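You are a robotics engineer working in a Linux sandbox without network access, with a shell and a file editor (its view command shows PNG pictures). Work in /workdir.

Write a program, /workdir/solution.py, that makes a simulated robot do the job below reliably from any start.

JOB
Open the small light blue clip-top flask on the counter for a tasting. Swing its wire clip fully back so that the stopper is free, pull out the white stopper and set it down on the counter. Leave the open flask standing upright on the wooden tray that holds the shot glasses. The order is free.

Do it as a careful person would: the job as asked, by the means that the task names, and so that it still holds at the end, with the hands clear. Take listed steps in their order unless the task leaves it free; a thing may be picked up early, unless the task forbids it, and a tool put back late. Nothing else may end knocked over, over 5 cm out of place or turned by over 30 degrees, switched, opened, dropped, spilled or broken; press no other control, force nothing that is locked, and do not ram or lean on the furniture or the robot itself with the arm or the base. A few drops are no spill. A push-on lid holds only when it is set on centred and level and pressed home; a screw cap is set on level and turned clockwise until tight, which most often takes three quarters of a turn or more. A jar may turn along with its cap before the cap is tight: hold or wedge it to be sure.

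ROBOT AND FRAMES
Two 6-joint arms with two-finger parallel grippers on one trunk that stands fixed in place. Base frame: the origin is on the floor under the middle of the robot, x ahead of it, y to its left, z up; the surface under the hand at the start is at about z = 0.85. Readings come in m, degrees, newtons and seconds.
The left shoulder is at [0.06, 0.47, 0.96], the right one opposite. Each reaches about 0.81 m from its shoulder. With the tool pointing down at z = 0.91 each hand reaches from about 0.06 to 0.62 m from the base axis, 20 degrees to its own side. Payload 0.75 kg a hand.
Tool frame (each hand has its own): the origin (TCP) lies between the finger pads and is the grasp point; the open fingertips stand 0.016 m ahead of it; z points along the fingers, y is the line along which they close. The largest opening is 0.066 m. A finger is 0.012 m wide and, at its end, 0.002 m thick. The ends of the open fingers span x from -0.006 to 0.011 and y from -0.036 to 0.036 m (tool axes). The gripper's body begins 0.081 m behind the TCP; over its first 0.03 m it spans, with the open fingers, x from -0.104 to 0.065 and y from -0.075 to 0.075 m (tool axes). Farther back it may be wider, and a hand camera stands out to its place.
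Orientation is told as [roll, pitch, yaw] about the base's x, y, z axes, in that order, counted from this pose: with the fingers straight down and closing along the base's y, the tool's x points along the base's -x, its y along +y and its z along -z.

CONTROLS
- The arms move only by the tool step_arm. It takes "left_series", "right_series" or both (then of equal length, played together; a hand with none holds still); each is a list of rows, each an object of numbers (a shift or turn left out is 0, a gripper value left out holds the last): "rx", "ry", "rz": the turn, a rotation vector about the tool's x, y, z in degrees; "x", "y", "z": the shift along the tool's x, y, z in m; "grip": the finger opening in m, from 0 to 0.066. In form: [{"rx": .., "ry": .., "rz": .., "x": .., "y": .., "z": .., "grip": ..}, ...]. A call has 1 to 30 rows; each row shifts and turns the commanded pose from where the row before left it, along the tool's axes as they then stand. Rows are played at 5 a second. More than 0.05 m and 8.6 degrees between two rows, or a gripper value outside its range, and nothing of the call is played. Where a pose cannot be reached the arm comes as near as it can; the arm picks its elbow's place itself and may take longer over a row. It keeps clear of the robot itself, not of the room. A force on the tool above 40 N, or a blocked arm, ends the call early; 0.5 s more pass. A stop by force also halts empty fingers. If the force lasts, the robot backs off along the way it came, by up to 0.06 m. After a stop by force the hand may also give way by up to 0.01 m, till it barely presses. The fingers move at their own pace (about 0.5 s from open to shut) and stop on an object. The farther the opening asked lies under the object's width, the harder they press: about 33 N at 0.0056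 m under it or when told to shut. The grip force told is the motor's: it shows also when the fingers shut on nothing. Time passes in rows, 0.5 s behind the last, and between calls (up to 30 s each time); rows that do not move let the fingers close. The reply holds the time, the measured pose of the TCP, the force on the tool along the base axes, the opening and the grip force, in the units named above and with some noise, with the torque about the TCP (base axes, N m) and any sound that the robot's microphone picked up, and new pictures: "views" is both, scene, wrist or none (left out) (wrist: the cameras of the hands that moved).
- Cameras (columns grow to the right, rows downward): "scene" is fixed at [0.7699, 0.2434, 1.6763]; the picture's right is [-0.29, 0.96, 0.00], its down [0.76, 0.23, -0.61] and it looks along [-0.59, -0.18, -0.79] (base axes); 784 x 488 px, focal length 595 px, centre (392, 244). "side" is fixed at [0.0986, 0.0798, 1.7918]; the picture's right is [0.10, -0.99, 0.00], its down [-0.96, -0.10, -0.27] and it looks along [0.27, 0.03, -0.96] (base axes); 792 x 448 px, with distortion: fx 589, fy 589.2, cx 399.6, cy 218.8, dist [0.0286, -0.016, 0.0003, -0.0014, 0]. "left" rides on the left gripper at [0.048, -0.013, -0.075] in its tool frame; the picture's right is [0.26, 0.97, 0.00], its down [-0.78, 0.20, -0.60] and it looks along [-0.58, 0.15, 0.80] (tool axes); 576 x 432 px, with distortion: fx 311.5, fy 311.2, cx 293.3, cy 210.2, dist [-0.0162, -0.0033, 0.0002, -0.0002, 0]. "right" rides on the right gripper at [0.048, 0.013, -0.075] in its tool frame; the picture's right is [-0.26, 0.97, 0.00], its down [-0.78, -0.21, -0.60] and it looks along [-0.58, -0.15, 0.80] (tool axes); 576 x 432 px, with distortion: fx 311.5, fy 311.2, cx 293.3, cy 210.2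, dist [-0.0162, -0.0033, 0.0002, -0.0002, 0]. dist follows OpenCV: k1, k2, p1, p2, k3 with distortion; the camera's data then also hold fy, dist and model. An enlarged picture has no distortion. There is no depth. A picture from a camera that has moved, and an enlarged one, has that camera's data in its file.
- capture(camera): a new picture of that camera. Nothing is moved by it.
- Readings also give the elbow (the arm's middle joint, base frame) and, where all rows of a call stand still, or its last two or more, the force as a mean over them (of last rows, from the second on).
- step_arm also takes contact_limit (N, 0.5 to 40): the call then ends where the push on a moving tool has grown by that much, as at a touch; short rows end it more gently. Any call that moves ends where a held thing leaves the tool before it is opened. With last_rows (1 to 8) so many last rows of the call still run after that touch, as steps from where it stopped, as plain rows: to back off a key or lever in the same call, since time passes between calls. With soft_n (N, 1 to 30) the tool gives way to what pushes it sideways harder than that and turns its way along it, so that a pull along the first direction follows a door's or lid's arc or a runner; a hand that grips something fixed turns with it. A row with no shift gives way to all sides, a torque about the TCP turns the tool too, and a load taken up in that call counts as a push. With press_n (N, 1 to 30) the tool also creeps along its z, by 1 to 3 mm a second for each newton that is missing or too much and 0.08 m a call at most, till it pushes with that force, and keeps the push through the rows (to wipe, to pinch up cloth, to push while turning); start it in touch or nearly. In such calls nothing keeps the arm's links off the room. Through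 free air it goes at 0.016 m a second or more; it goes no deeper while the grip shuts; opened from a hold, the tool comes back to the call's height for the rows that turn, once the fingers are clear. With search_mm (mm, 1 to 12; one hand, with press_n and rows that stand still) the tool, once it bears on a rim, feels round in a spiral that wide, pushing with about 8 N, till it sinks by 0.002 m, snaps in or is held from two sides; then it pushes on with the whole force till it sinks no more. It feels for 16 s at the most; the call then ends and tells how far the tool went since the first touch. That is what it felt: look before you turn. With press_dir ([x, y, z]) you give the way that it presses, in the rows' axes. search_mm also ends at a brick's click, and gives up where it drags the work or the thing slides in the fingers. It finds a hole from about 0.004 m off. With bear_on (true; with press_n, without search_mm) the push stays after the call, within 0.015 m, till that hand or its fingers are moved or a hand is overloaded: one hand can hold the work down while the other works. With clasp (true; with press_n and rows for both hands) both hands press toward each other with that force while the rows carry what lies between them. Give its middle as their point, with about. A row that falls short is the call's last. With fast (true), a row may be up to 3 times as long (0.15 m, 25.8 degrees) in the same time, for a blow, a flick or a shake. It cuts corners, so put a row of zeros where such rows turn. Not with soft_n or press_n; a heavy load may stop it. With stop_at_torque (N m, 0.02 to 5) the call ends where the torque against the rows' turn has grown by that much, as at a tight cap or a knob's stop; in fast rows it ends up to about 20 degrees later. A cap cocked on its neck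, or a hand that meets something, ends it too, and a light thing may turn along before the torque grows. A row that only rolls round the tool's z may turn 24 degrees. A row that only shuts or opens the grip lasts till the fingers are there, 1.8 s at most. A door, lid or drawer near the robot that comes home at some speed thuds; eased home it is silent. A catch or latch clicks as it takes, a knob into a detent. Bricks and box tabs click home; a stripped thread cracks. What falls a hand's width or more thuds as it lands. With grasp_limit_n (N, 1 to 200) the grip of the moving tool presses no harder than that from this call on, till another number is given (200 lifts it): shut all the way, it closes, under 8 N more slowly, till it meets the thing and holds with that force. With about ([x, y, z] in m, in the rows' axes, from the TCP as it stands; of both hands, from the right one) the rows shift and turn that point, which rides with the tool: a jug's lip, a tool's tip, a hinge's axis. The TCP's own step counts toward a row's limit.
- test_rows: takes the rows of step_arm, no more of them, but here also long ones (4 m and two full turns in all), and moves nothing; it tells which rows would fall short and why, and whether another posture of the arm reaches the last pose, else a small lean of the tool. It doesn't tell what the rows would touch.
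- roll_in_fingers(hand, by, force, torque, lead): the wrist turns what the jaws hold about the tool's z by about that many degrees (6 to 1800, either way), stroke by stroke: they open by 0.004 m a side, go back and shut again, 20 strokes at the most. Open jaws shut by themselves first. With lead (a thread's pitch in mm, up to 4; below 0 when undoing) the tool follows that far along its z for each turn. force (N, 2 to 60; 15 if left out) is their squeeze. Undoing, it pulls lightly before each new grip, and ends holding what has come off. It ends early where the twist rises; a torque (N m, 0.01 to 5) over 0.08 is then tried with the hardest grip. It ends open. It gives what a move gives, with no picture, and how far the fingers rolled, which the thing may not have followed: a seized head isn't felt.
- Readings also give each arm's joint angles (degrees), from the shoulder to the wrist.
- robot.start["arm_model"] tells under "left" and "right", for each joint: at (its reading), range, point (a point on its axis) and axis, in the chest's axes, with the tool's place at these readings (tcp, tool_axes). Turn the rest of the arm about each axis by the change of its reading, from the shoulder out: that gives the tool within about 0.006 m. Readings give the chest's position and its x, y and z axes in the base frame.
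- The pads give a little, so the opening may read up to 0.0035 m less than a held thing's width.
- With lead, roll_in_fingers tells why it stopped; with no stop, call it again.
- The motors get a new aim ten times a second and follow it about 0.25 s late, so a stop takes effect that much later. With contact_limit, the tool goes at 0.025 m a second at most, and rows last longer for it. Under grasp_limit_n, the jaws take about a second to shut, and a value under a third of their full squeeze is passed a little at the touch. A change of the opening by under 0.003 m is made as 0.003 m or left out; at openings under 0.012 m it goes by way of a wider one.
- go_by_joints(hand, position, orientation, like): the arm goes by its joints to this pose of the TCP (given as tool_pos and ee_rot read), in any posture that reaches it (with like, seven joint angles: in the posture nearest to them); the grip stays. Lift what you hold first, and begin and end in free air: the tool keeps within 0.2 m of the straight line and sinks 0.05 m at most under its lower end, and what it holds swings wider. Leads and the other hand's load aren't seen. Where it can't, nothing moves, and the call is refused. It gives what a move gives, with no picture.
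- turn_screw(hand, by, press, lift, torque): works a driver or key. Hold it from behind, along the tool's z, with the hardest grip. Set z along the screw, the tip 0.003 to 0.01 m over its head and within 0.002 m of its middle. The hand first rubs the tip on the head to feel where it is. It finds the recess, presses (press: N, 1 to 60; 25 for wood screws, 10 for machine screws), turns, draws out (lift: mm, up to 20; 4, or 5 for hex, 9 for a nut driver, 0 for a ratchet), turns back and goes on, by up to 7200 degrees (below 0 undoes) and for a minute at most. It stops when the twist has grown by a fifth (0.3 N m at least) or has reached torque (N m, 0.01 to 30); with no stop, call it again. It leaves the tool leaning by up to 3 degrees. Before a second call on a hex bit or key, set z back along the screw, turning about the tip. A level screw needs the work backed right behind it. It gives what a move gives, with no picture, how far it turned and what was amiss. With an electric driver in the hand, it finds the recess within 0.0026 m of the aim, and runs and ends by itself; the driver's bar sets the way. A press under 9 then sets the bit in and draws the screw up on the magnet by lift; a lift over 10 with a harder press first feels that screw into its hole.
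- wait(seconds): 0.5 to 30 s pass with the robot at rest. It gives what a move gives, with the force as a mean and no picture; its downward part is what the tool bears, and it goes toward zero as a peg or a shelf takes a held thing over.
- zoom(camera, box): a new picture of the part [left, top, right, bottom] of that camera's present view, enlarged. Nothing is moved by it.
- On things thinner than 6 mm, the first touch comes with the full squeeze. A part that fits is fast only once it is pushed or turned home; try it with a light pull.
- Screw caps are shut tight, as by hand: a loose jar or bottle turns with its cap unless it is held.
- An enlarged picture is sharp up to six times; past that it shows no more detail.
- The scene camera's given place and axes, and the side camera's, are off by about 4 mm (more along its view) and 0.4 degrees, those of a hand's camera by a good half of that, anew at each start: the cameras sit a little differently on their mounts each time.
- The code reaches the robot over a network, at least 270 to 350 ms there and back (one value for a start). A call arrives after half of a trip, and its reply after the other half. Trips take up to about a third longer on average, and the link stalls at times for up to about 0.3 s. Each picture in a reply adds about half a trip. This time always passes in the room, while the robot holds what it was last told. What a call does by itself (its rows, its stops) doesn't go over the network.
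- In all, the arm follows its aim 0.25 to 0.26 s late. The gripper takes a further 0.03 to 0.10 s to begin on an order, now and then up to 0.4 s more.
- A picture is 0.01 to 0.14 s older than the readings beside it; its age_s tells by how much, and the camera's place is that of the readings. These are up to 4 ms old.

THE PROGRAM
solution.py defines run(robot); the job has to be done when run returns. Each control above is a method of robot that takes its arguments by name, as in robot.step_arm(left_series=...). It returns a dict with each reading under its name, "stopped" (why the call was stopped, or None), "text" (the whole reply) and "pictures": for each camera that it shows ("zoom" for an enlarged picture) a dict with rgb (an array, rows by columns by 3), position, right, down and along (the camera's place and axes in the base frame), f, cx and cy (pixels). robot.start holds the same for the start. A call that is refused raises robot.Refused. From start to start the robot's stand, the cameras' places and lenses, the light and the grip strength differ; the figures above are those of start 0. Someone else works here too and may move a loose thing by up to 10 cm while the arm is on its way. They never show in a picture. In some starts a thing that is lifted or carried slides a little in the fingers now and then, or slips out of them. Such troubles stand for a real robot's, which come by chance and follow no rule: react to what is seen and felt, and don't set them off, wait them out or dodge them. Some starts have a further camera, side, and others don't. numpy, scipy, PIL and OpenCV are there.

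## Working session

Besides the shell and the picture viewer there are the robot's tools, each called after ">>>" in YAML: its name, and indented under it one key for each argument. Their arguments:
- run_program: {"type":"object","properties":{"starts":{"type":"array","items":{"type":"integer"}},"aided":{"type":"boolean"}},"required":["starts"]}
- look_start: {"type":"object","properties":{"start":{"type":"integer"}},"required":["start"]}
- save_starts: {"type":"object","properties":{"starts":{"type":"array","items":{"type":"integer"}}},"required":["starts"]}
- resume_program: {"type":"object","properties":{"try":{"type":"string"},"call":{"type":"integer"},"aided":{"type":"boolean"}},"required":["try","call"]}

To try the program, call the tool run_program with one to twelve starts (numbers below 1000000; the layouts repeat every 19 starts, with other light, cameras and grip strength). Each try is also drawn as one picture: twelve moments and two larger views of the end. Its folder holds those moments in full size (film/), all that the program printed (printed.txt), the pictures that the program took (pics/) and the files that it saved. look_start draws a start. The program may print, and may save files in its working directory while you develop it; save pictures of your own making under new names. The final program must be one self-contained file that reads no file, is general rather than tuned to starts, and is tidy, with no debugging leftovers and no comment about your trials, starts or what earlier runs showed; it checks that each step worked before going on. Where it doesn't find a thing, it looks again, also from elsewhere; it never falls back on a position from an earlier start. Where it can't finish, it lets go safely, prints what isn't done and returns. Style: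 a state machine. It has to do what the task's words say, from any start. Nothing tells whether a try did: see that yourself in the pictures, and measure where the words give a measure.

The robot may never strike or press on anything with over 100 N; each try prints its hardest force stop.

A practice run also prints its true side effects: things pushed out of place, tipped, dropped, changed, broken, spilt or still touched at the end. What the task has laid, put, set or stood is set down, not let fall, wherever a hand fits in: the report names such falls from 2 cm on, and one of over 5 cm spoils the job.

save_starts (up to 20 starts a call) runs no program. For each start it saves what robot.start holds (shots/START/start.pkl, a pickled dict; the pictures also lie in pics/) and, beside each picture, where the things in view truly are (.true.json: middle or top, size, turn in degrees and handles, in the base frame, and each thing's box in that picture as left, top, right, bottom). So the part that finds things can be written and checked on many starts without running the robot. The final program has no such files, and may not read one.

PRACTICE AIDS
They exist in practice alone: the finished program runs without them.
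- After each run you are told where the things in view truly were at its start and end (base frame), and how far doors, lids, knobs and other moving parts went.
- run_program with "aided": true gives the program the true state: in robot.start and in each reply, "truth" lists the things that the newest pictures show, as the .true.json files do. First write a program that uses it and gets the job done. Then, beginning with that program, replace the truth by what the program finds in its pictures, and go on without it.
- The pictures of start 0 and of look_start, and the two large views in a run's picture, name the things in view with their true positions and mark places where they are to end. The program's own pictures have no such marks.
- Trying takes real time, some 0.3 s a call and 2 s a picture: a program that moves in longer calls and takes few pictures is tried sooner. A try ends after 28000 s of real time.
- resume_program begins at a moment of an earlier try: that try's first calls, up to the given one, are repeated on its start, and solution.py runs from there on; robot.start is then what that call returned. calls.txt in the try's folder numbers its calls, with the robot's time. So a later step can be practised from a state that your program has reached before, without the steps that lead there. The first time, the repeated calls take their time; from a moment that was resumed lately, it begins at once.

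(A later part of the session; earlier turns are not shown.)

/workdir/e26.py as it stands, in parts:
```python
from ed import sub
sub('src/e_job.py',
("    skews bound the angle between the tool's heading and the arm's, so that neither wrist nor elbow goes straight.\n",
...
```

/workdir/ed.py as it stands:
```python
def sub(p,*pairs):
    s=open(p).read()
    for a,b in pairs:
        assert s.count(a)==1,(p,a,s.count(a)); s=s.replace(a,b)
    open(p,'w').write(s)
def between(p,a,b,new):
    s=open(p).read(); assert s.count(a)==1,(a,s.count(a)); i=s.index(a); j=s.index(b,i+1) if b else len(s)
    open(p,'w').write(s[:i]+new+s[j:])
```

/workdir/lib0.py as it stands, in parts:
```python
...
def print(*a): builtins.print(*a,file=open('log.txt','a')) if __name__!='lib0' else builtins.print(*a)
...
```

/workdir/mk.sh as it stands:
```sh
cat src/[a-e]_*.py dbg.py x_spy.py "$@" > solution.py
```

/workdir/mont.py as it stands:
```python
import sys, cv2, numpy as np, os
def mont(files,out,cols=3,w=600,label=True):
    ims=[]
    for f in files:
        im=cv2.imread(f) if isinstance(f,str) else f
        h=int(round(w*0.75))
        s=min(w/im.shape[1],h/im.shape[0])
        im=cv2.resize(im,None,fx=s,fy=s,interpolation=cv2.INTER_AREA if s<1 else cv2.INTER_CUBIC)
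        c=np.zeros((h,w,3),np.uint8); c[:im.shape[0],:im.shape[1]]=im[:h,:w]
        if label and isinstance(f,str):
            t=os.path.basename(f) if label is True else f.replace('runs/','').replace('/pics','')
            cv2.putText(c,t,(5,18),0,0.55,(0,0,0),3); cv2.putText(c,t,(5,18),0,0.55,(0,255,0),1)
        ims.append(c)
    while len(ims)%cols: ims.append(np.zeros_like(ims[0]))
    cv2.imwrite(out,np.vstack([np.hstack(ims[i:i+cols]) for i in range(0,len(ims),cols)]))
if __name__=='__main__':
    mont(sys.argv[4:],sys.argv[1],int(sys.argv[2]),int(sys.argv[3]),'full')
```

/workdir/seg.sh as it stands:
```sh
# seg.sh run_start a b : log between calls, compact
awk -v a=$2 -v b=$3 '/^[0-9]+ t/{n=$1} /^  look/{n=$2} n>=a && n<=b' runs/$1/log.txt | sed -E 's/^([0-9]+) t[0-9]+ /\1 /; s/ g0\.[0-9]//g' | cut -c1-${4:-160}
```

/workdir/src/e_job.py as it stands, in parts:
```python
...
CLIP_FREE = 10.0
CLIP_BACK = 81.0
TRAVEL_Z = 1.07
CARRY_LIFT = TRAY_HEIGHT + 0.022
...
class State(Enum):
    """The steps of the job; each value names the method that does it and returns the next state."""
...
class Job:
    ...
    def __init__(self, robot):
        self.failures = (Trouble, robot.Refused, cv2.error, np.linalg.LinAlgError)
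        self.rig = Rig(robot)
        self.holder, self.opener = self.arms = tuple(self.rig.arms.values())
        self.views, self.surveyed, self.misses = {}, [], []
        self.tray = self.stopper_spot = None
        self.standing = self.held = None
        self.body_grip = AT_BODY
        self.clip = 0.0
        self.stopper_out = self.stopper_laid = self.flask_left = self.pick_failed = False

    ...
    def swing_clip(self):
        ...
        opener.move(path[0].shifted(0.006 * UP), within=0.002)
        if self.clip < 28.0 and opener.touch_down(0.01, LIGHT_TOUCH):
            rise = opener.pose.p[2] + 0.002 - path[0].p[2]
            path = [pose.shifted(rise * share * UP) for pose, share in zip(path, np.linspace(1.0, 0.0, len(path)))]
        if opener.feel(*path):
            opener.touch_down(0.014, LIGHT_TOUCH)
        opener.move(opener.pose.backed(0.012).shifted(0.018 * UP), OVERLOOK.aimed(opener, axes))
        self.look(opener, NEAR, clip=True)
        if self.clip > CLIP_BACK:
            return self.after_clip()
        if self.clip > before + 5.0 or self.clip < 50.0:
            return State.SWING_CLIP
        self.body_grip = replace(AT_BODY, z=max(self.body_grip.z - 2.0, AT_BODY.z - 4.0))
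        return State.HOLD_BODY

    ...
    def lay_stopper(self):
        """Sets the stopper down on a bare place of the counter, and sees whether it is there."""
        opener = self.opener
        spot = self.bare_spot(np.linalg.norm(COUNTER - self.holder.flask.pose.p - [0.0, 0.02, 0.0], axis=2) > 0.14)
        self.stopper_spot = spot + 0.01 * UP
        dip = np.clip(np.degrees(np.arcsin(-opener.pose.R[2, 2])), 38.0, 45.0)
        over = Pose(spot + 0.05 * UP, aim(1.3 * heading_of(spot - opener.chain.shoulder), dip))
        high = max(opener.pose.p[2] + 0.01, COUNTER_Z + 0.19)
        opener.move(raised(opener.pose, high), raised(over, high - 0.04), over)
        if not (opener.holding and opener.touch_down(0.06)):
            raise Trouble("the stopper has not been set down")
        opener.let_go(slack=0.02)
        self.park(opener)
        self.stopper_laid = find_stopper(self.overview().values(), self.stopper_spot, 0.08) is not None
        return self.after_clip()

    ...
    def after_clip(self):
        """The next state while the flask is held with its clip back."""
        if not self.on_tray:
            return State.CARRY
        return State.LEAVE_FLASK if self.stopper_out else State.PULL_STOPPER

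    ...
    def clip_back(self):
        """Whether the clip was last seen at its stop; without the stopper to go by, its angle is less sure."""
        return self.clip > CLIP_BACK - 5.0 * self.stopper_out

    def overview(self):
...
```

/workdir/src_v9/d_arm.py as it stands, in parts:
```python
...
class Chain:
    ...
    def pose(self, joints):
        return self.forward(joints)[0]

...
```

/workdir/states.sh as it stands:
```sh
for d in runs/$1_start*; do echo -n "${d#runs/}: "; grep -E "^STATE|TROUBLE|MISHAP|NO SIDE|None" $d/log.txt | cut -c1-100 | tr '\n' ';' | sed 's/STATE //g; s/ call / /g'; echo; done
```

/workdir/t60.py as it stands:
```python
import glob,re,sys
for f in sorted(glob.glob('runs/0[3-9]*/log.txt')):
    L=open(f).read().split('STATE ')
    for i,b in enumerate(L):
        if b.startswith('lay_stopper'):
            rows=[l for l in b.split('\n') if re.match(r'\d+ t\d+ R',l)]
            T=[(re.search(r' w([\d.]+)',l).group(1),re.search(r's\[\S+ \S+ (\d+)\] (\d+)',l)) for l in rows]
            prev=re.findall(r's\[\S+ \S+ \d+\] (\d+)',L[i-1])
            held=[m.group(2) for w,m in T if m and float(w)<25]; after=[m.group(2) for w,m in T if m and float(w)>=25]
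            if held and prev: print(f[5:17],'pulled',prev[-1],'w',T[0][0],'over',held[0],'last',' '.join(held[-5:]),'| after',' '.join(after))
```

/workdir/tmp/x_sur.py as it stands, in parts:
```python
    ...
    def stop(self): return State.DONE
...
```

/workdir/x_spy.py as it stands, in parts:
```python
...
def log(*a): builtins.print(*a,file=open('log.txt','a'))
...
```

>>> resume_program:
  try: "063_start95"
  call: 191
  aided: true

```text
start 95: the program ran to its end; ended at 457 s after 78 calls; force stops 0; side effects: flask blue is still touched; flask blue/cap is still touched; picture: runs/069_start95/film.png
truly, at the start (base frame, m): wire clip middle [0.39, -0.06, 0.988], turned to 0.0 degrees (shut 0.0, open 85.0); blue clip top flask middle [0.386, -0.06, 0.92], turned -90.0 degrees; wooden tray middle [0.43, 0.2, 0.881], turned -90.0 degrees; bottle stopper middle [0.39, -0.06, 0.991], turned -90.0 degrees; kitchen scale tare button middle [0.504, -0.805, 0.869], slid to -0.0 (shut 0.0, open 0.002); shot glass middle [0.39, 0.31, 0.889], turned -90.0 degrees; ceramic tasting cup middle [0.53, -0.6, 0.879], turned -90.0 degrees; kitchen scale middle [0.59, -0.75, 0.859], turned -90.0 degrees; funnel middle [0.53, -0.96, 0.912], turned -60.0 degrees; shot glass middle [0.49, 0.31, 0.889], turned -90.0 degrees; certificate card middle [0.55, -0.5, 0.85], its own corners [[0.508, -0.439, 0.85], [0.516, -0.566, 0.85], [0.592, -0.561, 0.85], [0.583, -0.434, 0.85]], 100% lying open; screw cap middle [0.53, -1.1, 1.01], turned -90.0 degrees
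truly, at the end (base frame, m): wire clip middle [0.378, 0.154, 0.975], turned to 85.0 degrees (shut 0.0, open 85.0); blue clip top flask middle [0.396, 0.165, 0.929], turned -58.0 degrees; wooden tray middle [0.43, 0.2, 0.881], turned -90.0 degrees; bottle stopper middle [0.333, -0.036, 0.872], turned -60.0 degrees; shot glass middle [0.39, 0.31, 0.889], turned -90.0 degrees; shot glass middle [0.49, 0.31, 0.889], turned -90.0 degrees; certificate card middle [0.53, -0.36, 0.85], its own corners [[0.499, -0.293, 0.85], [0.485, -0.419, 0.85], [0.561, -0.427, 0.85], [0.574, -0.301, 0.85]], 100% lying open; top base unit drawer middle [0.429, -0.405, 0.735], slid to 0.0 (shut 0.0, open 0.475)
truly, parts that move: wire clip turns from 0 (shut) to 85 (open) degrees: 0 at the start, 0 to 85 on the way, 85 at the end; kitchen scale tare button slides from 0 (shut) to 2 (open) mm: -0 at the start, -0 to -0 on the way, -0 at the end; top base unit drawer slides from 0 (shut) to 475 (open) mm: 0 at the start, 0 to 0 on the way, 0 at the end; base unit door turns from 0 (shut) to 108 (open) degrees: 0 at the start, 0 to 0 on the way, 0 at the end
38 read dip 37.5 354 -49 882 48 20 0 117 110 19 -126 [0.343, -0.045, 0.859] 25
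33 read dip 32.6 354 -49 882 47 21 0 119 124 25 -141 [0.34, -0.044, 0.859] 21
30 read dip 29.4 354 -51 883 47 21 0 121 132 29 -149 [0.337, -0.044, 0.859] 18
27 read dip 26.2 353 -49 883 47 22 0 122 137 33 -154 [0.335, -0.041, 0.859] 15
24 read dip 23.9 353 -50 883 46 23 0 123 140 37 -157 [0.334, -0.04, 0.859] 12
21 read dip 20.2 353 -49 890 46 24 0 124 142 41 -159 [0.333, -0.038, 0.866] 9
17 read dip 16.8 353 -49 896 46 24 0 124 145 46 -162 [0.333, -0.036, 0.872] 6
```

>>> resume_program:
  try: "063_start96"
  call: 208
  aided: true

```text
start 96: the program ran to its end; ended at 508 s after 115 calls; force stops 0; side effects: flask blue is still touched; flask blue/cap is still touched; picture: runs/070_start96/film.png
truly, at the start (base frame, m): wire clip middle [0.49, -0.01, 0.988], turned to 0.0 degrees (shut 0.0, open 85.0); blue clip top flask middle [0.486, -0.01, 0.92], turned -90.0 degrees; wooden tray middle [0.53, 0.25, 0.881], turned -90.0 degrees; bottle stopper middle [0.49, -0.01, 0.991], turned -90.0 degrees; shot glass middle [0.49, 0.36, 0.889], turned -90.0 degrees; shot glass middle [0.59, 0.36, 0.889], turned -90.0 degrees
truly, at the end (base frame, m): wire clip middle [0.452, 0.148, 0.975], turned to 85.0 degrees (shut 0.0, open 85.0); blue clip top flask middle [0.47, 0.158, 0.929], turned -61.0 degrees; wooden tray middle [0.53, 0.25, 0.881], turned -90.0 degrees; bottle stopper middle [0.443, -0.057, 0.883], turned -72.0 degrees; shot glass middle [0.49, 0.36, 0.889], turned -90.0 degrees; shot glass middle [0.59, 0.36, 0.889], turned -90.0 degrees; certificate card middle [0.63, -0.31, 0.85], its own corners [[0.599, -0.243, 0.85], [0.585, -0.369, 0.85], [0.661, -0.377, 0.85], [0.674, -0.251, 0.85]], 100% lying open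; top base unit drawer middle [0.529, -0.355, 0.735], slid to 0.0 (shut 0.0, open 0.475); second base unit drawer middle [0.529, -0.355, 0.601], slid to 0.0 (shut 0.0, open 0.475); certificate card middle [0.65, -0.45, 0.85], its own corners [[0.608, -0.389, 0.85], [0.616, -0.516, 0.85], [0.692, -0.511, 0.85], [0.683, -0.384, 0.85]], 100% lying open; gift box middle [0.82, -0.29, 0.898], turned -95.0 degrees; box lid middle [0.82, -0.29, 0.947], turned -95.0 degrees
truly, parts that move: wire clip turns from 0 (shut) to 85 (open) degrees: 0 at the start, 0 to 85 on the way, 85 at the end; top base unit drawer slides from 0 (shut) to 475 (open) mm: 0 at the start, 0 to 0 on the way, 0 at the end; second base unit drawer slides from 0 (shut) to 475 (open) mm: 0 at the start, 0 to 0 on the way, 0 at the end
38 read dip 37.5 420 -49 865 44 27 0 108 110 17 -123 [0.435, -0.053, 0.859] 24
33 read dip 32.9 420 -51 864 43 28 0 110 127 22 -142 [0.438, -0.056, 0.859] 19
30 read dip 29.6 421 -51 863 43 29 0 112 135 26 -149 [0.44, -0.056, 0.859] 16
27 read dip 26.6 420 -50 867 43 29 0 113 139 30 -153 [0.441, -0.056, 0.864] 13
24 read dip 24.0 419 -51 872 42 29 0 114 142 33 -156 [0.441, -0.056, 0.869] 10
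21 read dip 20.7 420 -51 878 42 29 0 115 145 37 -159 [0.443, -0.057, 0.875] 7
17 read dip 16.4 419 -50 884 42 30 0 116 148 43 -162 [0.443, -0.057, 0.883] 3
```

```bash
cd /workdir && cat > e27.py <<'E'
from ed import sub
sub('src/e_job.py',
("""        dip = np.clip(np.degrees(np.arcsin(-opener.pose.R[2, 2])), 38.0, 45.0)
""","""        # Dipping more than in the pull makes the stopper lean, but keeps the hand's camera off the counter.
        dip = np.interp(np.degrees(np.arcsin(-opener.pose.R[2, 2])), (13.0, 37.0, 45.0), (30.5, 37.0, 45.0))
"""))
E
python3 e27.py; cat > t61.py <<'E'
import glob,re,numpy as np,collections
D=collections.defaultdict(list); ends=[]
for f in sorted(glob.glob('runs/0[4-9]*/log.txt')):
    if int(f[5:8])<45: continue
    st=c=None; k=0; hist=[]
    for l in open(f):
        if l.startswith('STATE'): st=l.split()[1]; k=0
        m=re.search(r' c(-?[\d.]+) ',l)
        if m and not l.startswith('  look'):
            n=float(m.group(1))
            if c is not None and c>78 and n<c-0.6: hist.append('%s:%s %.0f>%.0f'%(st,l.split()[0],c,n))
            c=n
        m=re.match(r'  look \d+ (.) .* clip (\d+)',l)
        if m and c and c>70:
            k+=1
            if (st,k) in (('swing_clip',1),('steady_flask',2),('pull_stopper',2),('leave_flask',1)): D[st].append((c,float(m.group(2))))
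    if st=='leave_flask' and c<84.5: print(f[5:17],c,hist[-4:])
    if st=='leave_flask': ends.append(c)
for s,v in D.items():
    v=np.array(v); e=v[:,1]-v[:,0]; print(s,len(v),'err',np.round(np.percentile(e,[0,5,25,50,75,95,100]),1), 'low true:',[tuple(x) for x in v[v[:,0]<84].tolist()])
print(len(ends))
E
python3 t61.py
```

```text
045_start54/ 79.4 ['carry:122 85>81', 'steady_flask:141 81>79']
046_start61/ 83.6 ['carry:176 85>83']
048_start64/ 81.8 ['carry:157 84>81']
058_start42/ 83.1 ['carry:304 84>82', 'steady_flask:325 82>82', 'steady_flask:326 82>80', 'steady_flask:338 80>80']
058_start45/ 81.7 ['carry:149 85>71', 'steady_flask:354 85>81']
swing_clip 52 err [-3.1 -1.7 -1.   0.   0.   0.8  1.8] low true: [(76.0, 77.0), (76.1, 76.0), (73.2, 75.0), (73.3, 74.0), (83.7, 83.0), (79.1, 80.0), (79.1, 76.0), (75.5, 75.0), (72.0, 72.0), (74.1, 73.0), (70.8, 69.0), (83.9, 84.0), (79.9, 79.0), (70.8, 71.0), (75.3, 76.0)]
steady_flask 36 err [-1.8 -1.  -0.4  0.   0.2  2.5  4.9] low true: [(83.9, 83.0), (79.1, 84.0), (83.3, 85.0), (81.5, 84.0), (75.4, 75.0), (71.9, 71.0), (80.5, 83.0), (75.2, 77.0)]
pull_stopper 39 err [-2.  -2.  -0.9  0.   0.   0.8  4.8] low true: [(79.2, 84.0), (83.4, 83.0), (81.5, 81.0), (82.3, 84.0), (82.9, 82.0), (79.9, 79.0), (83.9, 84.0), (81.5, 81.0)]
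leave_flask 35 err [-3.  -1.8 -1.   0.   0.   0.6  1.6] low true: [(79.4, 81.0), (83.6, 83.0), (81.8, 82.0), (83.1, 84.0), (81.7, 82.0)]
33
```

```bash
cd /workdir && cat > e28.py <<'E'
from ed import sub
sub('src/e_job.py',
("CLIP_BACK = 81.0\n","CLIP_BACK = 82.5\n"),
("        self.clip = 0.0\n","        self.clip, self.vain_swings = 0.0, 0\n"),
("""        if self.clip > CLIP_BACK:
            return self.after_clip()
        if self.clip > before + 5.0 or self.clip < 50.0:
            return State.SWING_CLIP
""","""        if self.clip_back:
            return self.after_clip()
        if self.clip > before + 5.0 or self.clip < 50.0:
            return State.SWING_CLIP
        self.vain_swings += 1
"""),
("""        \"\"\"Whether the clip was last seen at its stop; without the stopper to go by, its angle is less sure.\"\"\"
        return self.clip > CLIP_BACK - 5.0 * self.stopper_out
""","""        \"\"\"Whether the clip was last seen at its stop.

        More error is allowed once swings take it no farther, and without the stopper to go by.
        \"\"\"
        return self.clip > CLIP_BACK - min(self.vain_swings + 3.0 * self.stopper_out, 5.0)
"""))
E
python3 e28.py && cat src/[a-e]_*.py > solution.py && python3 lint.py; sh mk.sh
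```

```text
(no output)
```

>>> run_program:
  starts: [54,61,100,101,102,104]
  aided: true

```text
start 54: the program ran to its end; ended at 1040 s after 519 calls; force stops 0; side effects: none; picture: runs/071_start54/film.png
truly, at the start (base frame, m): wire clip middle [0.44, -0.06, 0.988], turned to 0.0 degrees (shut 0.0, open 85.0); blue clip top flask middle [0.436, -0.06, 0.92], turned -90.0 degrees; wooden tray middle [0.48, 0.2, 0.881], turned -90.0 degrees; bottle stopper middle [0.44, -0.06, 0.991], turned -90.0 degrees; shot glass middle [0.44, 0.31, 0.889], turned -90.0 degrees; shot glass middle [0.54, 0.31, 0.889], turned -90.0 degrees
truly, at the end (base frame, m): wire clip middle [0.426, 0.119, 0.975], turned to 84.4 degrees (shut 0.0, open 85.0); blue clip top flask middle [0.445, 0.128, 0.929], turned -65.0 degrees; wooden tray middle [0.48, 0.2, 0.881], turned -90.0 degrees; shot glass middle [0.44, 0.31, 0.889], turned -90.0 degrees; shot glass middle [0.54, 0.31, 0.889], turned -90.0 degrees; bottle stopper middle [0.411, -0.039, 0.858], turned -70.0 degrees; certificate card middle [0.58, -0.36, 0.85], its own corners [[0.549, -0.293, 0.85], [0.536, -0.419, 0.85], [0.611, -0.427, 0.85], [0.624, -0.301, 0.85]], 100% lying open; top base unit drawer middle [0.479, -0.405, 0.735], slid to 0.0 (shut 0.0, open 0.475)
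truly, parts that move: wire clip turns from 0 (shut) to 85 (open) degrees: 0 at the start, 0 to 85 on the way, 84.4 at the end; top base unit drawer slides from 0 (shut) to 475 (open) mm: 0 at the start, 0 to 0 on the way, 0 at the end; second base unit drawer slides from 0 (shut) to 475 (open) mm: 0 at the start, 0 to 0 on the way, 0 at the end; third base unit drawer slides from 0 (shut) to 475 (open) mm: 0 at the start, 0 to 0 on the way, 0 at the end; base unit door turns from 0 (shut) to 108 (open) degrees: 0 at the start, 0 to 0 on the way, 0 at the end

start 61: the program ran to its end; ended at 484 s after 269 calls; force stops 0; side effects: none; picture: runs/071_start61/film.png
truly, at the start (base frame, m): wire clip middle [0.49, -0.01, 0.988], turned to 0.0 degrees (shut 0.0, open 85.0); blue clip top flask middle [0.486, -0.01, 0.92], turned -90.0 degrees; wooden tray middle [0.53, 0.25, 0.881], turned -90.0 degrees; bottle stopper middle [0.49, -0.01, 0.991], turned -90.0 degrees; shot glass middle [0.49, 0.36, 0.889], turned -90.0 degrees; kitchen scale tare button middle [0.604, -0.755, 0.869], slid to -0.0 (shut 0.0, open 0.002); ceramic tasting cup middle [0.63, -0.55, 0.879], turned -90.0 degrees; shot glass middle [0.59, 0.36, 0.889], turned -90.0 degrees; funnel middle [0.63, -0.91, 0.912], turned -60.0 degrees; kitchen scale middle [0.69, -0.7, 0.859], turned -90.0 degrees
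truly, at the end (base frame, m): wire clip middle [0.457, 0.145, 0.975], turned to 84.3 degrees (shut 0.0, open 85.0); blue clip top flask middle [0.475, 0.153, 0.929], turned -65.0 degrees; wooden tray middle [0.53, 0.25, 0.881], turned -90.0 degrees; shot glass middle [0.49, 0.36, 0.889], turned -90.0 degrees; bottle stopper middle [0.416, -0.032, 0.858], turned -70.0 degrees; shot glass middle [0.59, 0.36, 0.889], turned -90.0 degrees; certificate card middle [0.63, -0.31, 0.85], its own corners [[0.599, -0.243, 0.85], [0.586, -0.369, 0.85], [0.661, -0.377, 0.85], [0.674, -0.251, 0.85]], 100% lying open; top base unit drawer middle [0.529, -0.355, 0.735], slid to 0.0 (shut 0.0, open 0.475)
truly, parts that move: wire clip turns from 0 (shut) to 85 (open) degrees: 0 at the start, 0 to 85 on the way, 84.3 at the end; kitchen scale tare button slides from 0 (shut) to 2 (open) mm: -0 at the start, -0 to -0 on the way, -0 at the end; top base unit drawer slides from 0 (shut) to 475 (open) mm: 0 at the start, 0 to 0 on the way, 0 at the end; second base unit drawer slides from 0 (shut) to 475 (open) mm: 0 at the start, 0 to 0 on the way, 0 at the end

start 100: the program ran to its end; ended at 424 s after 222 calls; force stops 0; side effects: none; picture: runs/071_start100/film.png
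truly, at the start (base frame, m): wire clip middle [0.44, -0.06, 0.988], turned to 0.0 degrees (shut 0.0, open 85.0); blue clip top flask middle [0.436, -0.06, 0.92], turned -90.0 degrees; wooden tray middle [0.48, 0.2, 0.881], turned -90.0 degrees; bottle stopper middle [0.44, -0.06, 0.991], turned -90.0 degrees; shot glass middle [0.44, 0.31, 0.889], turned -90.0 degrees; shot glass middle [0.54, 0.31, 0.889], turned -90.0 degrees
truly, at the end (base frame, m): wire clip middle [0.422, 0.129, 0.975], turned to 84.9 degrees (shut 0.0, open 85.0); blue clip top flask middle [0.441, 0.136, 0.929], turned -70.0 degrees; wooden tray middle [0.48, 0.2, 0.881], turned -90.0 degrees; shot glass middle [0.44, 0.31, 0.889], turned -90.0 degrees; shot glass middle [0.54, 0.31, 0.889], turned -90.0 degrees; bottle stopper middle [0.407, -0.033, 0.858], turned -76.0 degrees; certificate card middle [0.58, -0.36, 0.85], its own corners [[0.549, -0.293, 0.85], [0.535, -0.419, 0.85], [0.611, -0.427, 0.85], [0.624, -0.301, 0.85]], 100% lying open; top base unit drawer middle [0.479, -0.405, 0.735], slid to 0.0 (shut 0.0, open 0.475)
truly, parts that move: wire clip turns from 0 (shut) to 85 (open) degrees: 0 at the start, 0 to 85 on the way, 84.9 at the end; top base unit drawer slides from 0 (shut) to 475 (open) mm: 0 at the start, 0 to 0 on the way, 0 at the end; base unit door turns from 0 (shut) to 108 (open) degrees: 0 at the start, 0 to 0 on the way, 0 at the end

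start 101: the program ran to its end; ended at 369 s after 197 calls; force stops 0; side effects: none; picture: runs/071_start101/film.png
truly, at the start (base frame, m): wire clip middle [0.39, -0.06, 0.988], turned to 0.0 degrees (shut 0.0, open 85.0); blue clip top flask middle [0.386, -0.06, 0.92], turned -90.0 degrees; wooden tray middle [0.43, 0.2, 0.881], turned -90.0 degrees; bottle stopper middle [0.39, -0.06, 0.991], turned -90.0 degrees; shot glass middle [0.39, 0.31, 0.889], turned -90.0 degrees; shot glass middle [0.49, 0.31, 0.889], turned -90.0 degrees; certificate card middle [0.53, -0.36, 0.85], its own corners [[0.499, -0.293, 0.85], [0.486, -0.419, 0.85], [0.561, -0.427, 0.85], [0.574, -0.301, 0.85]], 100% lying open
truly, at the end (base frame, m): wire clip middle [0.39, 0.142, 0.975], turned to 85.0 degrees (shut 0.0, open 85.0); blue clip top flask middle [0.409, 0.149, 0.929], turned -71.0 degrees; wooden tray middle [0.43, 0.2, 0.881], turned -90.0 degrees; shot glass middle [0.39, 0.31, 0.889], turned -90.0 degrees; shot glass middle [0.49, 0.31, 0.889], turned -90.0 degrees; bottle stopper middle [0.431, -0.049, 0.858], turned -80.0 degrees; certificate card middle [0.53, -0.36, 0.85], its own corners [[0.499, -0.293, 0.85], [0.486, -0.419, 0.85], [0.561, -0.427, 0.85], [0.574, -0.301, 0.85]], 100% lying open; certificate card middle [0.55, -0.5, 0.85], its own corners [[0.508, -0.439, 0.85], [0.517, -0.566, 0.85], [0.592, -0.561, 0.85], [0.583, -0.434, 0.85]], 100% lying open
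truly, parts that move: wire clip turns from 0 (shut) to 85 (open) degrees: 0 at the start, 0 to 85 on the way, 85 at the end

start 102: the program ran to its end; ended at 471 s after 255 calls; force stops 0; side effects: none; picture: runs/071_start102/film.png
truly, at the start (base frame, m): wire clip middle [0.49, -0.01, 0.988], turned to 0.0 degrees (shut 0.0, open 85.0); blue clip top flask middle [0.486, -0.01, 0.92], turned -90.0 degrees; wooden tray middle [0.53, 0.25, 0.881], turned -90.0 degrees; bottle stopper middle [0.49, -0.01, 0.991], turned -90.0 degrees; shot glass middle [0.49, 0.36, 0.889], turned -90.0 degrees; kitchen scale tare button middle [0.604, -0.755, 0.869], slid to -0.0 (shut 0.0, open 0.002); ceramic tasting cup middle [0.63, -0.55, 0.879], turned -90.0 degrees; shot glass middle [0.59, 0.36, 0.889], turned -90.0 degrees; funnel middle [0.63, -0.91, 0.912], turned -60.0 degrees; kitchen scale middle [0.69, -0.7, 0.859], turned -90.0 degrees
truly, at the end (base frame, m): wire clip middle [0.462, 0.14, 0.975], turned to 85.0 degrees (shut 0.0, open 85.0); blue clip top flask middle [0.48, 0.149, 0.929], turned -62.0 degrees; wooden tray middle [0.53, 0.25, 0.881], turned -90.0 degrees; shot glass middle [0.49, 0.36, 0.889], turned -90.0 degrees; bottle stopper middle [0.433, -0.038, 0.858], turned -68.0 degrees; shot glass middle [0.59, 0.36, 0.889], turned -90.0 degrees; certificate card middle [0.63, -0.31, 0.85], its own corners [[0.599, -0.243, 0.85], [0.585, -0.369, 0.85], [0.661, -0.377, 0.85], [0.674, -0.251, 0.85]], 100% lying open
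truly, parts that move: wire clip turns from 0 (shut) to 85 (open) degrees: 0 at the start, 0 to 85 on the way, 85 at the end; kitchen scale tare button slides from 0 (shut) to 2 (open) mm: -0 at the start, -0 to -0 on the way, -0 at the end

start 104: the program ran to its end; ended at 424 s after 233 calls; force stops 0; side effects: none; picture: runs/071_start104/film.png
truly, at the start (base frame, m): wire clip middle [0.49, -0.01, 0.988], turned to 0.0 degrees (shut 0.0, open 85.0); blue clip top flask middle [0.486, -0.01, 0.92], turned -90.0 degrees; wooden tray middle [0.53, 0.25, 0.881], turned -90.0 degrees; bottle stopper middle [0.49, -0.01, 0.991], turned -90.0 degrees; shot glass middle [0.49, 0.36, 0.889], turned -90.0 degrees; shot glass middle [0.59, 0.36, 0.889], turned -90.0 degrees
truly, at the end (base frame, m): wire clip middle [0.455, 0.148, 0.975], turned to 84.4 degrees (shut 0.0, open 85.0); blue clip top flask middle [0.471, 0.159, 0.929], turned -56.0 degrees; wooden tray middle [0.53, 0.25, 0.881], turned -90.0 degrees; shot glass middle [0.49, 0.36, 0.889], turned -90.0 degrees; bottle stopper middle [0.428, -0.045, 0.858], turned -62.0 degrees; shot glass middle [0.59, 0.36, 0.889], turned -90.0 degrees; certificate card middle [0.63, -0.31, 0.85], its own corners [[0.599, -0.243, 0.85], [0.586, -0.369, 0.85], [0.661, -0.377, 0.85], [0.674, -0.251, 0.85]], 100% lying open
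truly, parts that move: wire clip turns from 0 (shut) to 85 (open) degrees: 0 at the start, 0 to 85 on the way, 84.4 at the end; top base unit drawer slides from 0 (shut) to 475 (open) mm: 0 at the start, 0 to 0 on the way, 0 at the end
```

```bash
cd /workdir && sh states.sh 071; python3 t60.py | tail -6
```

```text
071_start100: survey 0;approach 6;hold_neck 17;present 27;release_catch 33;hold_body 63;swing_clip 80;swing_clip 99;carry 122;steady_flask 147;pull_stopper 167;lay_stopper 189;leave_flask 212;
071_start101: survey 0;approach 6;hold_neck 17;present 27;release_catch 33;hold_body 62;swing_clip 79;carry 105;steady_flask 130;pull_stopper 147;lay_stopper 167;leave_flask 187;
071_start102: survey 0;approach 6;hold_neck 17;present 27;release_catch 73;hold_body 109;swing_clip 127;carry 153;steady_flask 179;pull_stopper 196;lay_stopper 221;leave_flask 245;
071_start104: survey 0;approach 6;hold_neck 17;present 27;release_catch 73;hold_body 103;swing_clip 120;carry 141;steady_flask 164;pull_stopper 181;lay_stopper 201;leave_flask 223;
071_start54: survey 0;approach 6;hold_neck 17;present 27;release_catch 33;hold_body 62;swing_clip 80;swing_clip 110;swing_clip 139;TROUBLE swing_clip the clip is on its catch;recover 143;survey 157;approach 163;hold_neck 174;present 191;release_catch 197;hold_body 224;swing_clip 241;carry 264;TROUBLE carry stopped in row 7 (left hand): the held thing left the tool; the commanded pose is now ;recover 270;survey 276;stand_up 282;draw_nearer 282;survey 312;stand_up 318;survey 372;approach 378;hold_body 389;present 399;swing_clip 405;carry 425;steady_flask 450;pull_stopper 468;lay_stopper 487;leave_flask 509;
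071_start61: survey 0;approach 6;hold_neck 17;present 28;release_catch 74;hold_body 108;swing_clip 126;carry 147;steady_flask 173;pull_stopper 213;lay_stopper 237;leave_flask 259;
071_start100 pulled 2 w 18.1 over 9 last 9 8 8 8 7 | after 0 0 0 0
071_start101 pulled 2 w 18.2 over 12 last 12 12 12 12 12 | after 0 0 0 0
071_start102 pulled 2 w 17.5 over 15 last 15 15 15 14 14 | after 0 0 0 0
071_start104 pulled 2 w 17.9 over 17 last 17 17 17 16 16 | after 0 0 0 0
071_start54/ pulled 2 w 17.8 over 11 last 11 11 11 10 11 | after 0 0 0 0
071_start61/ pulled 2 w 17.6 over 16 last 16 16 15 15 15 | after 0 0 0 0
```

```bash
cd /workdir && sh seg.sh 071_start54 40 145 200 | sed -E 's/ j\([^)]*\)//g; s/ F\[[^]]*\]//g' | cut -c1-150
```

```text
40 R2 [414 -71 1025] w58.0 | f[436 -61 920] y-89 t1 c0.0 s[439 -61 992] 1 
41 R2 [414 -71 1021] w58.0 | f[436 -61 920] y-89 t1 c0.0 s[439 -61 992] 1 
42 R2 [414 -71 1018] w58.0 | f[436 -61 920] y-89 t0 c0.0 s[439 -61 992] 0 
43 R2 [414 -70 1018] w58.1 | f[436 -60 920] y-89 t0 c0.0 s[440 -61 991] 0 
44 R2 [415 -70 1017] w58.0 | f[437 -60 920] y-89 t0 c-0.0 s[440 -60 991] 0 
45 R2 [416 -70 1017] w58.0 | f[437 -60 920] y-89 t0 c-0.0 s[441 -60 991] 0 
46 L7 [433 -83 957] w13.9 g29.2 R7 [415 -69 1018] w58.7 g2.0 | f[437 -60 920] y-89 t1 c0.1 s[441 -60 992] 0 
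47 L3 [434 -82 958] w13.9 g28.7 R3 [414 -69 1018] w59.0 g3.2 | f[438 -60 920] y-89 t0 c0.2 s[441 -59 992] 0 
48 L3 [434 -82 958] w13.9 g28.8 R3 [414 -68 1018] w59.2 g4.2 | f[440 -59 920] y-89 t2 c0.2 s[441 -59 992] 2 
49 L3 [435 -82 958] w13.9 g28.9 R3 [413 -68 1018] w59.6 g4.9 | f[440 -59 920] y-89 t2 c0.3 s[441 -58 992] 2 
50 L3 [441 -78 958] w13.7 g28.5 R3 [409 -64 1018] w59.4 g5.0 | f[445 -56 920] y-88 t2 c16.9 s[447 -55 992] 2 
51 L3 [441 -78 959] w13.7 g28.5 R3 [409 -64 1018] w59.8 g5.6 | f[445 -56 920] y-88 t2 c16.9 s[447 -55 992] 2 
52 L3 [442 -78 958] w13.9 g28.8 R3 [408 -64 1018] w60.5 g7.9 | f[446 -56 920] y-88 t1 c17.5 s[448 -54 992] 1 
53 L11 [443 -78 958] w13.7 g28.8 R11 [411 -65 1018] w58.1 g1.1 | f[447 -55 920] y-88 t2 c16.8 s[449 -54 992] 2 
54 R6 [441 -114 1042] w58.0 | f[447 -55 920] y-88 t1 c16.4 s[449 -54 992] 1 
  look 56 l d [-3.0 3.3 -2.3] r [-2.0 -1.7 0.0] m 78 20 19 clip 0 tool [-3.2 17.2 116.0] h97
57 L4 [434 -85 960] w13.7 g28.4 | f[435 -60 924] y-90 t3 c16.4 s[441 -63 995] 3 
58 L2 [434 -85 958] w13.7 g29.3 | f[435 -61 921] y-89 t3 c16.4 s[441 -63 992] 3 
59 L2 [434 -86 958] w13.7 g28.5 | f[435 -61 921] y-89 t3 c16.4 s[441 -64 992] 3 
60 L2 [434 -87 958] w13.7 g28.2 | f[436 -62 921] y-89 t4 c16.4 s[442 -65 992] 4 
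  look 62 r d [1.5 -6.8 1.2] r [1.6 2.6 4.2] m 33 59 39 clip 16 tool [6.2 45.6 187.9] h-97
STATE hold_body call 62
63 L6 [434 -87 958] w13.7 g28.7 | f[436 -62 921] y-89 t3 c16.4 s[442 -65 992] 3 
64 L2 [434 -87 958] w21.8 | f[433 -59 920] y-89 t0 c14.1 s[437 -59 991] 0 
65 L5 [431 -71 969] w21.8 | f[433 -59 920] y-89 t0 c14.1 s[437 -59 991] 0 
66 L2 [432 -70 970] w65.5 | f[433 -59 920] y-89 t0 c14.1 s[437 -59 991] 0 
  look 69 l d [-4.0 5.4 -0.5] r [1.3 -0.1 2.6] m 75 54 48 clip 16 tool [-4.6 6.6 128.4] h94
70 L4 [427 -44 938] w65.5 | f[433 -59 920] y-89 t0 c14.1 s[437 -59 991] 0 
  look 72 l d [-3.4 -1.5 -1.0] r [0.0 0.4 -0.8] m 78 52 35 clip 16 tool [-2.0 -20.1 95.8] h99
73 L3 [425 -53 934] w65.5 | f[433 -59 920] y-89 t0 c14.1 s[437 -59 991] 0 
74 L2 [424 -54 935] w65.5 | f[433 -59 920] y-89 t0 c14.1 s[437 -59 991] 0 
  look 76 l d [0.1 -1.1 0.5] r [-0.2 -0.3 -0.2] m 79 47 38 clip 16 tool [1.1 -10.7 93.1] h99
77 L2 [423 -56 935] w27.2 g5.8 | f[432 -59 920] y-90 t1 c14.1 s[434 -59 992] 1 
78 L2 [424 -56 935] w25.9 g29.9 | f[433 -59 920] y-87 t2 c14.1 s[435 -58 992] 2 
79 L2 [425 -56 935] w25.9 g30.3 | f[434 -60 920] y-86 t1 c14.1 s[436 -59 992] 1 
80 L2 [425 -57 935] w25.9 g29.7 | f[434 -60 920] y-86 t1 c14.1 s[436 -60 992] 1 
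STATE swing_clip call 80
81 R2 [441 -115 1043] w40.0 | f[434 -60 920] y-86 t1 c14.1 s[436 -60 992] 1 
82 R3 [446 -103 1032] w40.0 | f[434 -60 920] y-86 t1 c14.1 s[436 -60 992] 1 
  look 84 r d [-5.1 4.5 -0.5] r [-1.0 -4.3 0.7] m 62 56 36 clip 14 tool [-6.8 40.6 177.0] h-87
85 R4 [418 -85 1025] w40.0 | f[434 -60 920] y-86 t1 c14.1 s[436 -60 992] 1 
86 R2 [418 -86 1023] w40.0 | f[434 -60 920] y-86 t1 c14.1 s[436 -60 992] 1 
87 R2 [419 -85 1020] w40.0 | f[434 -60 920] y-86 t1 c14.1 s[436 -60 992] 1 
88 R2 [419 -86 1016] w40.0 | f[434 -60 920] y-86 t1 c14.1 s[436 -60 992] 1 
89 R2 [418 -86 1013] w40.0 | f[434 -60 920] y-86 t1 c14.1 s[436 -60 992] 1 
90 R2 [418 -86 1010] w40.0 | f[434 -60 920] y-86 t1 c14.1 s[436 -60 992] 1 
91 R2 [418 -87 1007] w40.0 | f[434 -60 920] y-86 t1 c14.1 s[436 -60 992] 1 
92 R3 [419 -87 1016] w40.0 | f[434 -60 920] y-86 t1 c14.1 s[436 -60 992] 1 
93 R3 [413 -88 1018] w40.0 | f[434 -60 920] y-86 t1 c14.1 s[436 -60 992] 1 
94 R3 [407 -87 1016] w40.0 | f[434 -60 920] y-86 t1 c14.4 s[436 -60 992] 1 
95 R3 [401 -84 1011] w40.0 | f[434 -60 920] y-86 t1 c14.4 s[436 -60 992] 1 
96 R3 [396 -78 1003] w40.0 | f[434 -60 920] y-86 t1 c14.4 s[436 -60 992] 1 
97 R3 [393 -77 1001] w40.0 | f[434 -60 920] y-86 t1 c14.4 s[436 -60 992] 1 
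98 R3 [391 -78 995] w40.0 | f[434 -60 920] y-86 t1 c14.4 s[436 -60 992] 1 
99 R3 [389 -78 986] w40.0 | f[434 -60 920] y-86 t1 c14.4 s[436 -60 992] 1 
100 R3 [389 -77 980] w40.0 | f[434 -60 920] y-86 t1 c14.4 s[436 -60 992] 1 
101 R2 [389 -78 977] w40.0 | f[434 -60 920] y-86 t1 c14.4 s[436 -60 992] 1 
102 R2 [389 -78 973] w40.0 | f[434 -60 920] y-86 t1 c14.4 s[436 -60 992] 1 
103 R2 [389 -78 970] w40.0 | f[434 -60 920] y-86 t1 c14.4 s[436 -60 992] 1 
104 R2 [390 -77 967] w40.0 | f[434 -60 920] y-86 t1 c14.4 s[436 -60 992] 1 
105 R2 [389 -78 964] w40.0 | f[434 -60 920] y-86 t1 c14.4 s[436 -60 992] 1 
106 R2 [389 -78 962] w40.0 | f[434 -60 920] y-86 t1 c14.4 s[436 -60 992] 1 
107 R2 [389 -78 959] w40.0 | f[434 -60 920] y-86 t1 c14.4 s[436 -60 992] 1 
108 R8 [440 -100 1032] w40.0 | f[434 -60 920] y-86 t1 c14.4 s[436 -60 992] 1 
  look 110 r d [-0.1 -0.2 0.4] r [-0.1 0.1 2.7] m 66 55 39 clip 14 tool [0.4 36.7 176.1] h-89
STATE swing_clip call 110
111 R2 [441 -100 1032] w40.0 | f[434 -60 920] y-86 t1 c14.4 s[436 -60 992] 1 
112 R3 [442 -98 1035] w40.0 | f[434 -60 920] y-86 t1 c14.4 s[436 -60 992] 1 
  look 114 r d [0.1 -0.1 -0.0] r [-0.1 -0.2 -3.6] m 65 54 37 clip 13 tool [-3.3 35.4 179.1] h-86
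115 R3 [418 -88 1023] w40.0 | f[434 -60 920] y-86 t1 c14.4 s[436 -60 992] 1 
116 R2 [417 -88 1016] w40.0 | f[434 -60 920] y-86 t1 c14.4 s[436 -60 992] 1 
117 R2 [417 -87 1014] w40.0 | f[434 -60 920] y-86 t1 c14.4 s[436 -60 992] 1 
118 R2 [418 -87 1012] w40.0 | f[434 -60 920] y-86 t1 c14.4 s[436 -60 992] 1 
119 R2 [418 -87 1009] w40.0 | f[434 -60 920] y-86 t1 c14.4 s[436 -60 992] 1 
120 R2 [419 -87 1005] w40.0 | f[434 -60 920] y-86 t1 c14.4 s[436 -60 992] 1 
121 R3 [420 -87 1012] w40.0 | f[434 -60 920] y-86 t1 c14.4 s[436 -60 992] 1 
122 R3 [413 -88 1016] w40.0 | f[434 -60 920] y-86 t1 c14.4 s[436 -60 992] 1 
123 R3 [405 -87 1016] w40.0 | f[434 -61 920] y-86 t1 c14.4 s[436 -60 992] 1 
124 R3 [400 -84 1010] w40.0 | f[434 -61 920] y-86 t1 c14.4 s[436 -60 992] 1 
125 R3 [396 -78 1004] w40.0 | f[434 -61 920] y-86 t1 c14.4 s[436 -60 992] 1 
126 R3 [392 -78 1000] w40.0 | f[434 -61 920] y-86 t1 c14.4 s[436 -60 992] 1 
127 R3 [390 -78 995] w40.0 | f[434 -61 920] y-86 t1 c14.4 s[436 -60 992] 1 
128 R3 [390 -77 986] w40.0 | f[434 -61 920] y-86 t1 c14.4 s[436 -60 992] 1 
129 R3 [389 -78 979] w40.0 | f[434 -61 920] y-86 t1 c14.4 s[436 -60 992] 1 
130 R2 [389 -78 974] w40.0 | f[434 -61 920] y-86 t1 c14.4 s[436 -60 992] 1 
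131 R2 [389 -78 971] w40.0 | f[434 -61 920] y-86 t1 c14.4 s[436 -60 992] 1 
132 R2 [389 -78 969] w40.0 | f[434 -61 920] y-86 t1 c14.4 s[436 -60 992] 1 
133 R2 [390 -77 965] w40.0 | f[434 -61 920] y-86 t1 c14.4 s[436 -60 992] 1 
134 R2 [389 -78 962] w40.0 | f[434 -61 920] y-86 t1 c14.4 s[436 -60 992] 1 
135 R2 [389 -78 958] w40.0 | f[434 -61 920] y-86 t1 c14.4 s[436 -60 992] 1 
136 R2 [389 -78 957] w40.0 | f[434 -61 920] y-86 t1 c14.4 s[436 -60 992] 1 
137 R8 [440 -97 1031] w40.0 | f[434 -60 920] y-86 t1 c5.9 s[437 -60 992] 1 
  look 139 r d [0.5 1.4 -0.6] r [-0.6 0.6 1.2] m 64 68 40 clip 6 tool [0.2 35.5 175.6] h-88
STATE swing_clip call 139
140 R2 [440 -97 1031] w40.0 | f[434 -60 920] y-86 t1 c5.9 s[437 -60 992] 1 
141 R2 [440 -96 1033] w40.0 | f[434 -61 920] y-86 t1 c5.9 s[437 -60 992] 1 
  look 143 r d [0.0 0.3 -0.5] r [-0.4 0.0 -1.2] m 67 66 41 clip 6 tool [-1.3 35.0 178.2] h-89
TROUBLE swing_clip the clip is on its catch
STATE recover call 143
144 L6 [425 -58 935] w25.7 g30.4 R6 [440 -96 1033] w40.0 | f[434 -61 920] y-86 t1 c5.9 s[436 -61 992] 1 
145 R2 [440 -96 1033] w66.1 | f[434 -61 920] y-86 t1 c5.9 s[436 -61 992] 1 
```

```bash
cd /workdir && ls runs/071_start54/look*.png | tr '\n' ' ' | sed 's#runs/071_start54/##g'; python3 mont.py tmp/m.png 3 450 runs/071_start54/look062.png runs/071_start54/look084.png runs/071_start54/look114.png runs/071_start54/look143.png runs/071_start54/look245.png runs/071_start54/look039.png; sh seg.sh 071_start54 241 256 200 | sed -E 's/ j\([^)]*\)//g; s/ F\[[^]]*\]//g' | cut -c1-150; sh seg.sh 071_start54 30 39 200 | sed -E 's/ j\([^)]*\)//g; s/ F\[[^]]*\]//g' | cut -c1-150; head -1 runs/071_start54/log.txt; grep -n "def clip_point" -A12 src/b_fit.py
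```

```text
look013.png look017.png look020.png look023.png look033.png look036.png look039.png look056.png look062.png look069.png look072.png look076.png look084.png look110.png look114.png look139.png look143.png look170.png look174.png look177.png look180.png look183.png look187.png look197.png look200.png look204.png look207.png look218.png look224.png look231.png look234.png look237.png look245.png look264.png look285.png look288.png look321.png look324.png look333.png look336.png look385.png look389.png look392.png look395.png look405.png look409.png look425.png look432.png look439.png look457.png look460.png look464.png look474.png look477.png look481.png look517.png 241 L2 [429 -59 937] w25.9 g31.4 | f[438 -61 920] y-83 t1 c20.0 s[442 -62 992] 1 
STATE swing_clip call 241
242 R2 [446 -114 1038] w40.0 | f[438 -61 920] y-83 t1 c20.0 s[442 -62 992] 1 
243 R3 [443 -91 1027] w40.0 | f[438 -61 920] y-83 t1 c20.0 s[442 -62 992] 1 
  look 245 r d [3.2 -3.0 -0.4] r [2.4 1.0 6.3] m 52 69 38 clip 19 tool [6.9 30.3 178.3] h-97
246 R3 [426 -81 1018] w40.0 | f[438 -61 920] y-83 t1 c20.0 s[442 -62 992] 1 
247 R2 [424 -81 1018] w40.0 | f[438 -61 920] y-83 t1 c20.0 s[442 -62 992] 1 
248 R2 [424 -80 1018] w39.8 | f[439 -61 920] y-83 t1 c20.0 s[443 -62 992] 1 
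249 R2 [425 -80 1017] w40.0 | f[439 -61 920] y-82 t1 c20.0 s[443 -61 992] 1 
250 R3 [424 -81 1021] w40.0 | f[439 -61 920] y-82 t1 c20.0 s[443 -61 992] 1 
251 R3 [418 -81 1020] w40.0 | f[439 -61 920] y-82 t1 c20.0 s[443 -61 992] 1 
252 R3 [412 -81 1017] w40.0 | f[439 -61 920] y-82 t1 c25.0 s[443 -61 992] 1 
253 R3 [406 -77 1010] w40.0 | f[439 -61 920] y-82 t1 c33.8 s[443 -61 992] 1 
254 R3 [400 -72 1004] w40.0 | f[439 -61 920] y-82 t1 c44.2 s[443 -61 992] 1 
255 R3 [398 -72 1000] w40.0 | f[439 -61 920] y-82 t1 c49.3 s[443 -61 992] 1 
256 R3 [396 -72 992] w40.0 | f[439 -61 920] y-82 t1 c55.6 s[443 -61 992] 1 
30 R2 [301 -269 1110] w58.0 | f[436 -61 920] y-89 t1 c0.0 s[439 -61 992] 1 
31 R17 [432 -151 1028] w58.0 | f[436 -61 920] y-89 t1 c0.0 s[439 -61 992] 1 
  look 33 r d [-0.5 -5.7 3.8] r [-0.5 -2.4 2.1] m 47 63 30 clip 0 tool [2.7 89.8 173.9] h-89
STATE release_catch call 33
34 R5 [412 -104 1026] w58.0 | f[436 -61 920] y-89 t1 c0.0 s[439 -61 992] 1 
  look 36 r d [1.4 -0.8 0.3] r [-0.7 0.7 2.3] m 45 63 39 clip 0 tool [26.7 41.8 171.6] h-93
37 R5 [413 -72 1026] w58.0 | f[436 -61 920] y-89 t1 c0.0 s[439 -61 992] 1 
  look 39 r d [1.7 1.2 -0.5] r [-0.1 0.2 0.0] m 26 54 40 clip 0 tool [26.7 10.5 173.3] h-93
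mounts [-0.4 2.0 3.4] [-0.4 1.4 1.3]
74:def clip_point(angle, radius, side):
75-    """A point of the clip in the flask's frame; side runs from -1 to 1 across it."""
76-    angle = np.radians(angle)
77-    return np.stack(np.broadcast_arrays(radius * np.sin(angle), side * CLIP_HALF_WIDTH,
78-                                        PIVOT_Z + radius * np.cos(angle)), -1)
79-
80-
81-@dataclass(frozen=True)
82-class Flask:
83-    """Where the flask is, the state of its parts, and how well each part matched a picture."""
84-    pose: Pose
85-    clip: float = 0.0
86-    parts: tuple = (BODY, STOPPER, WIRE)
```

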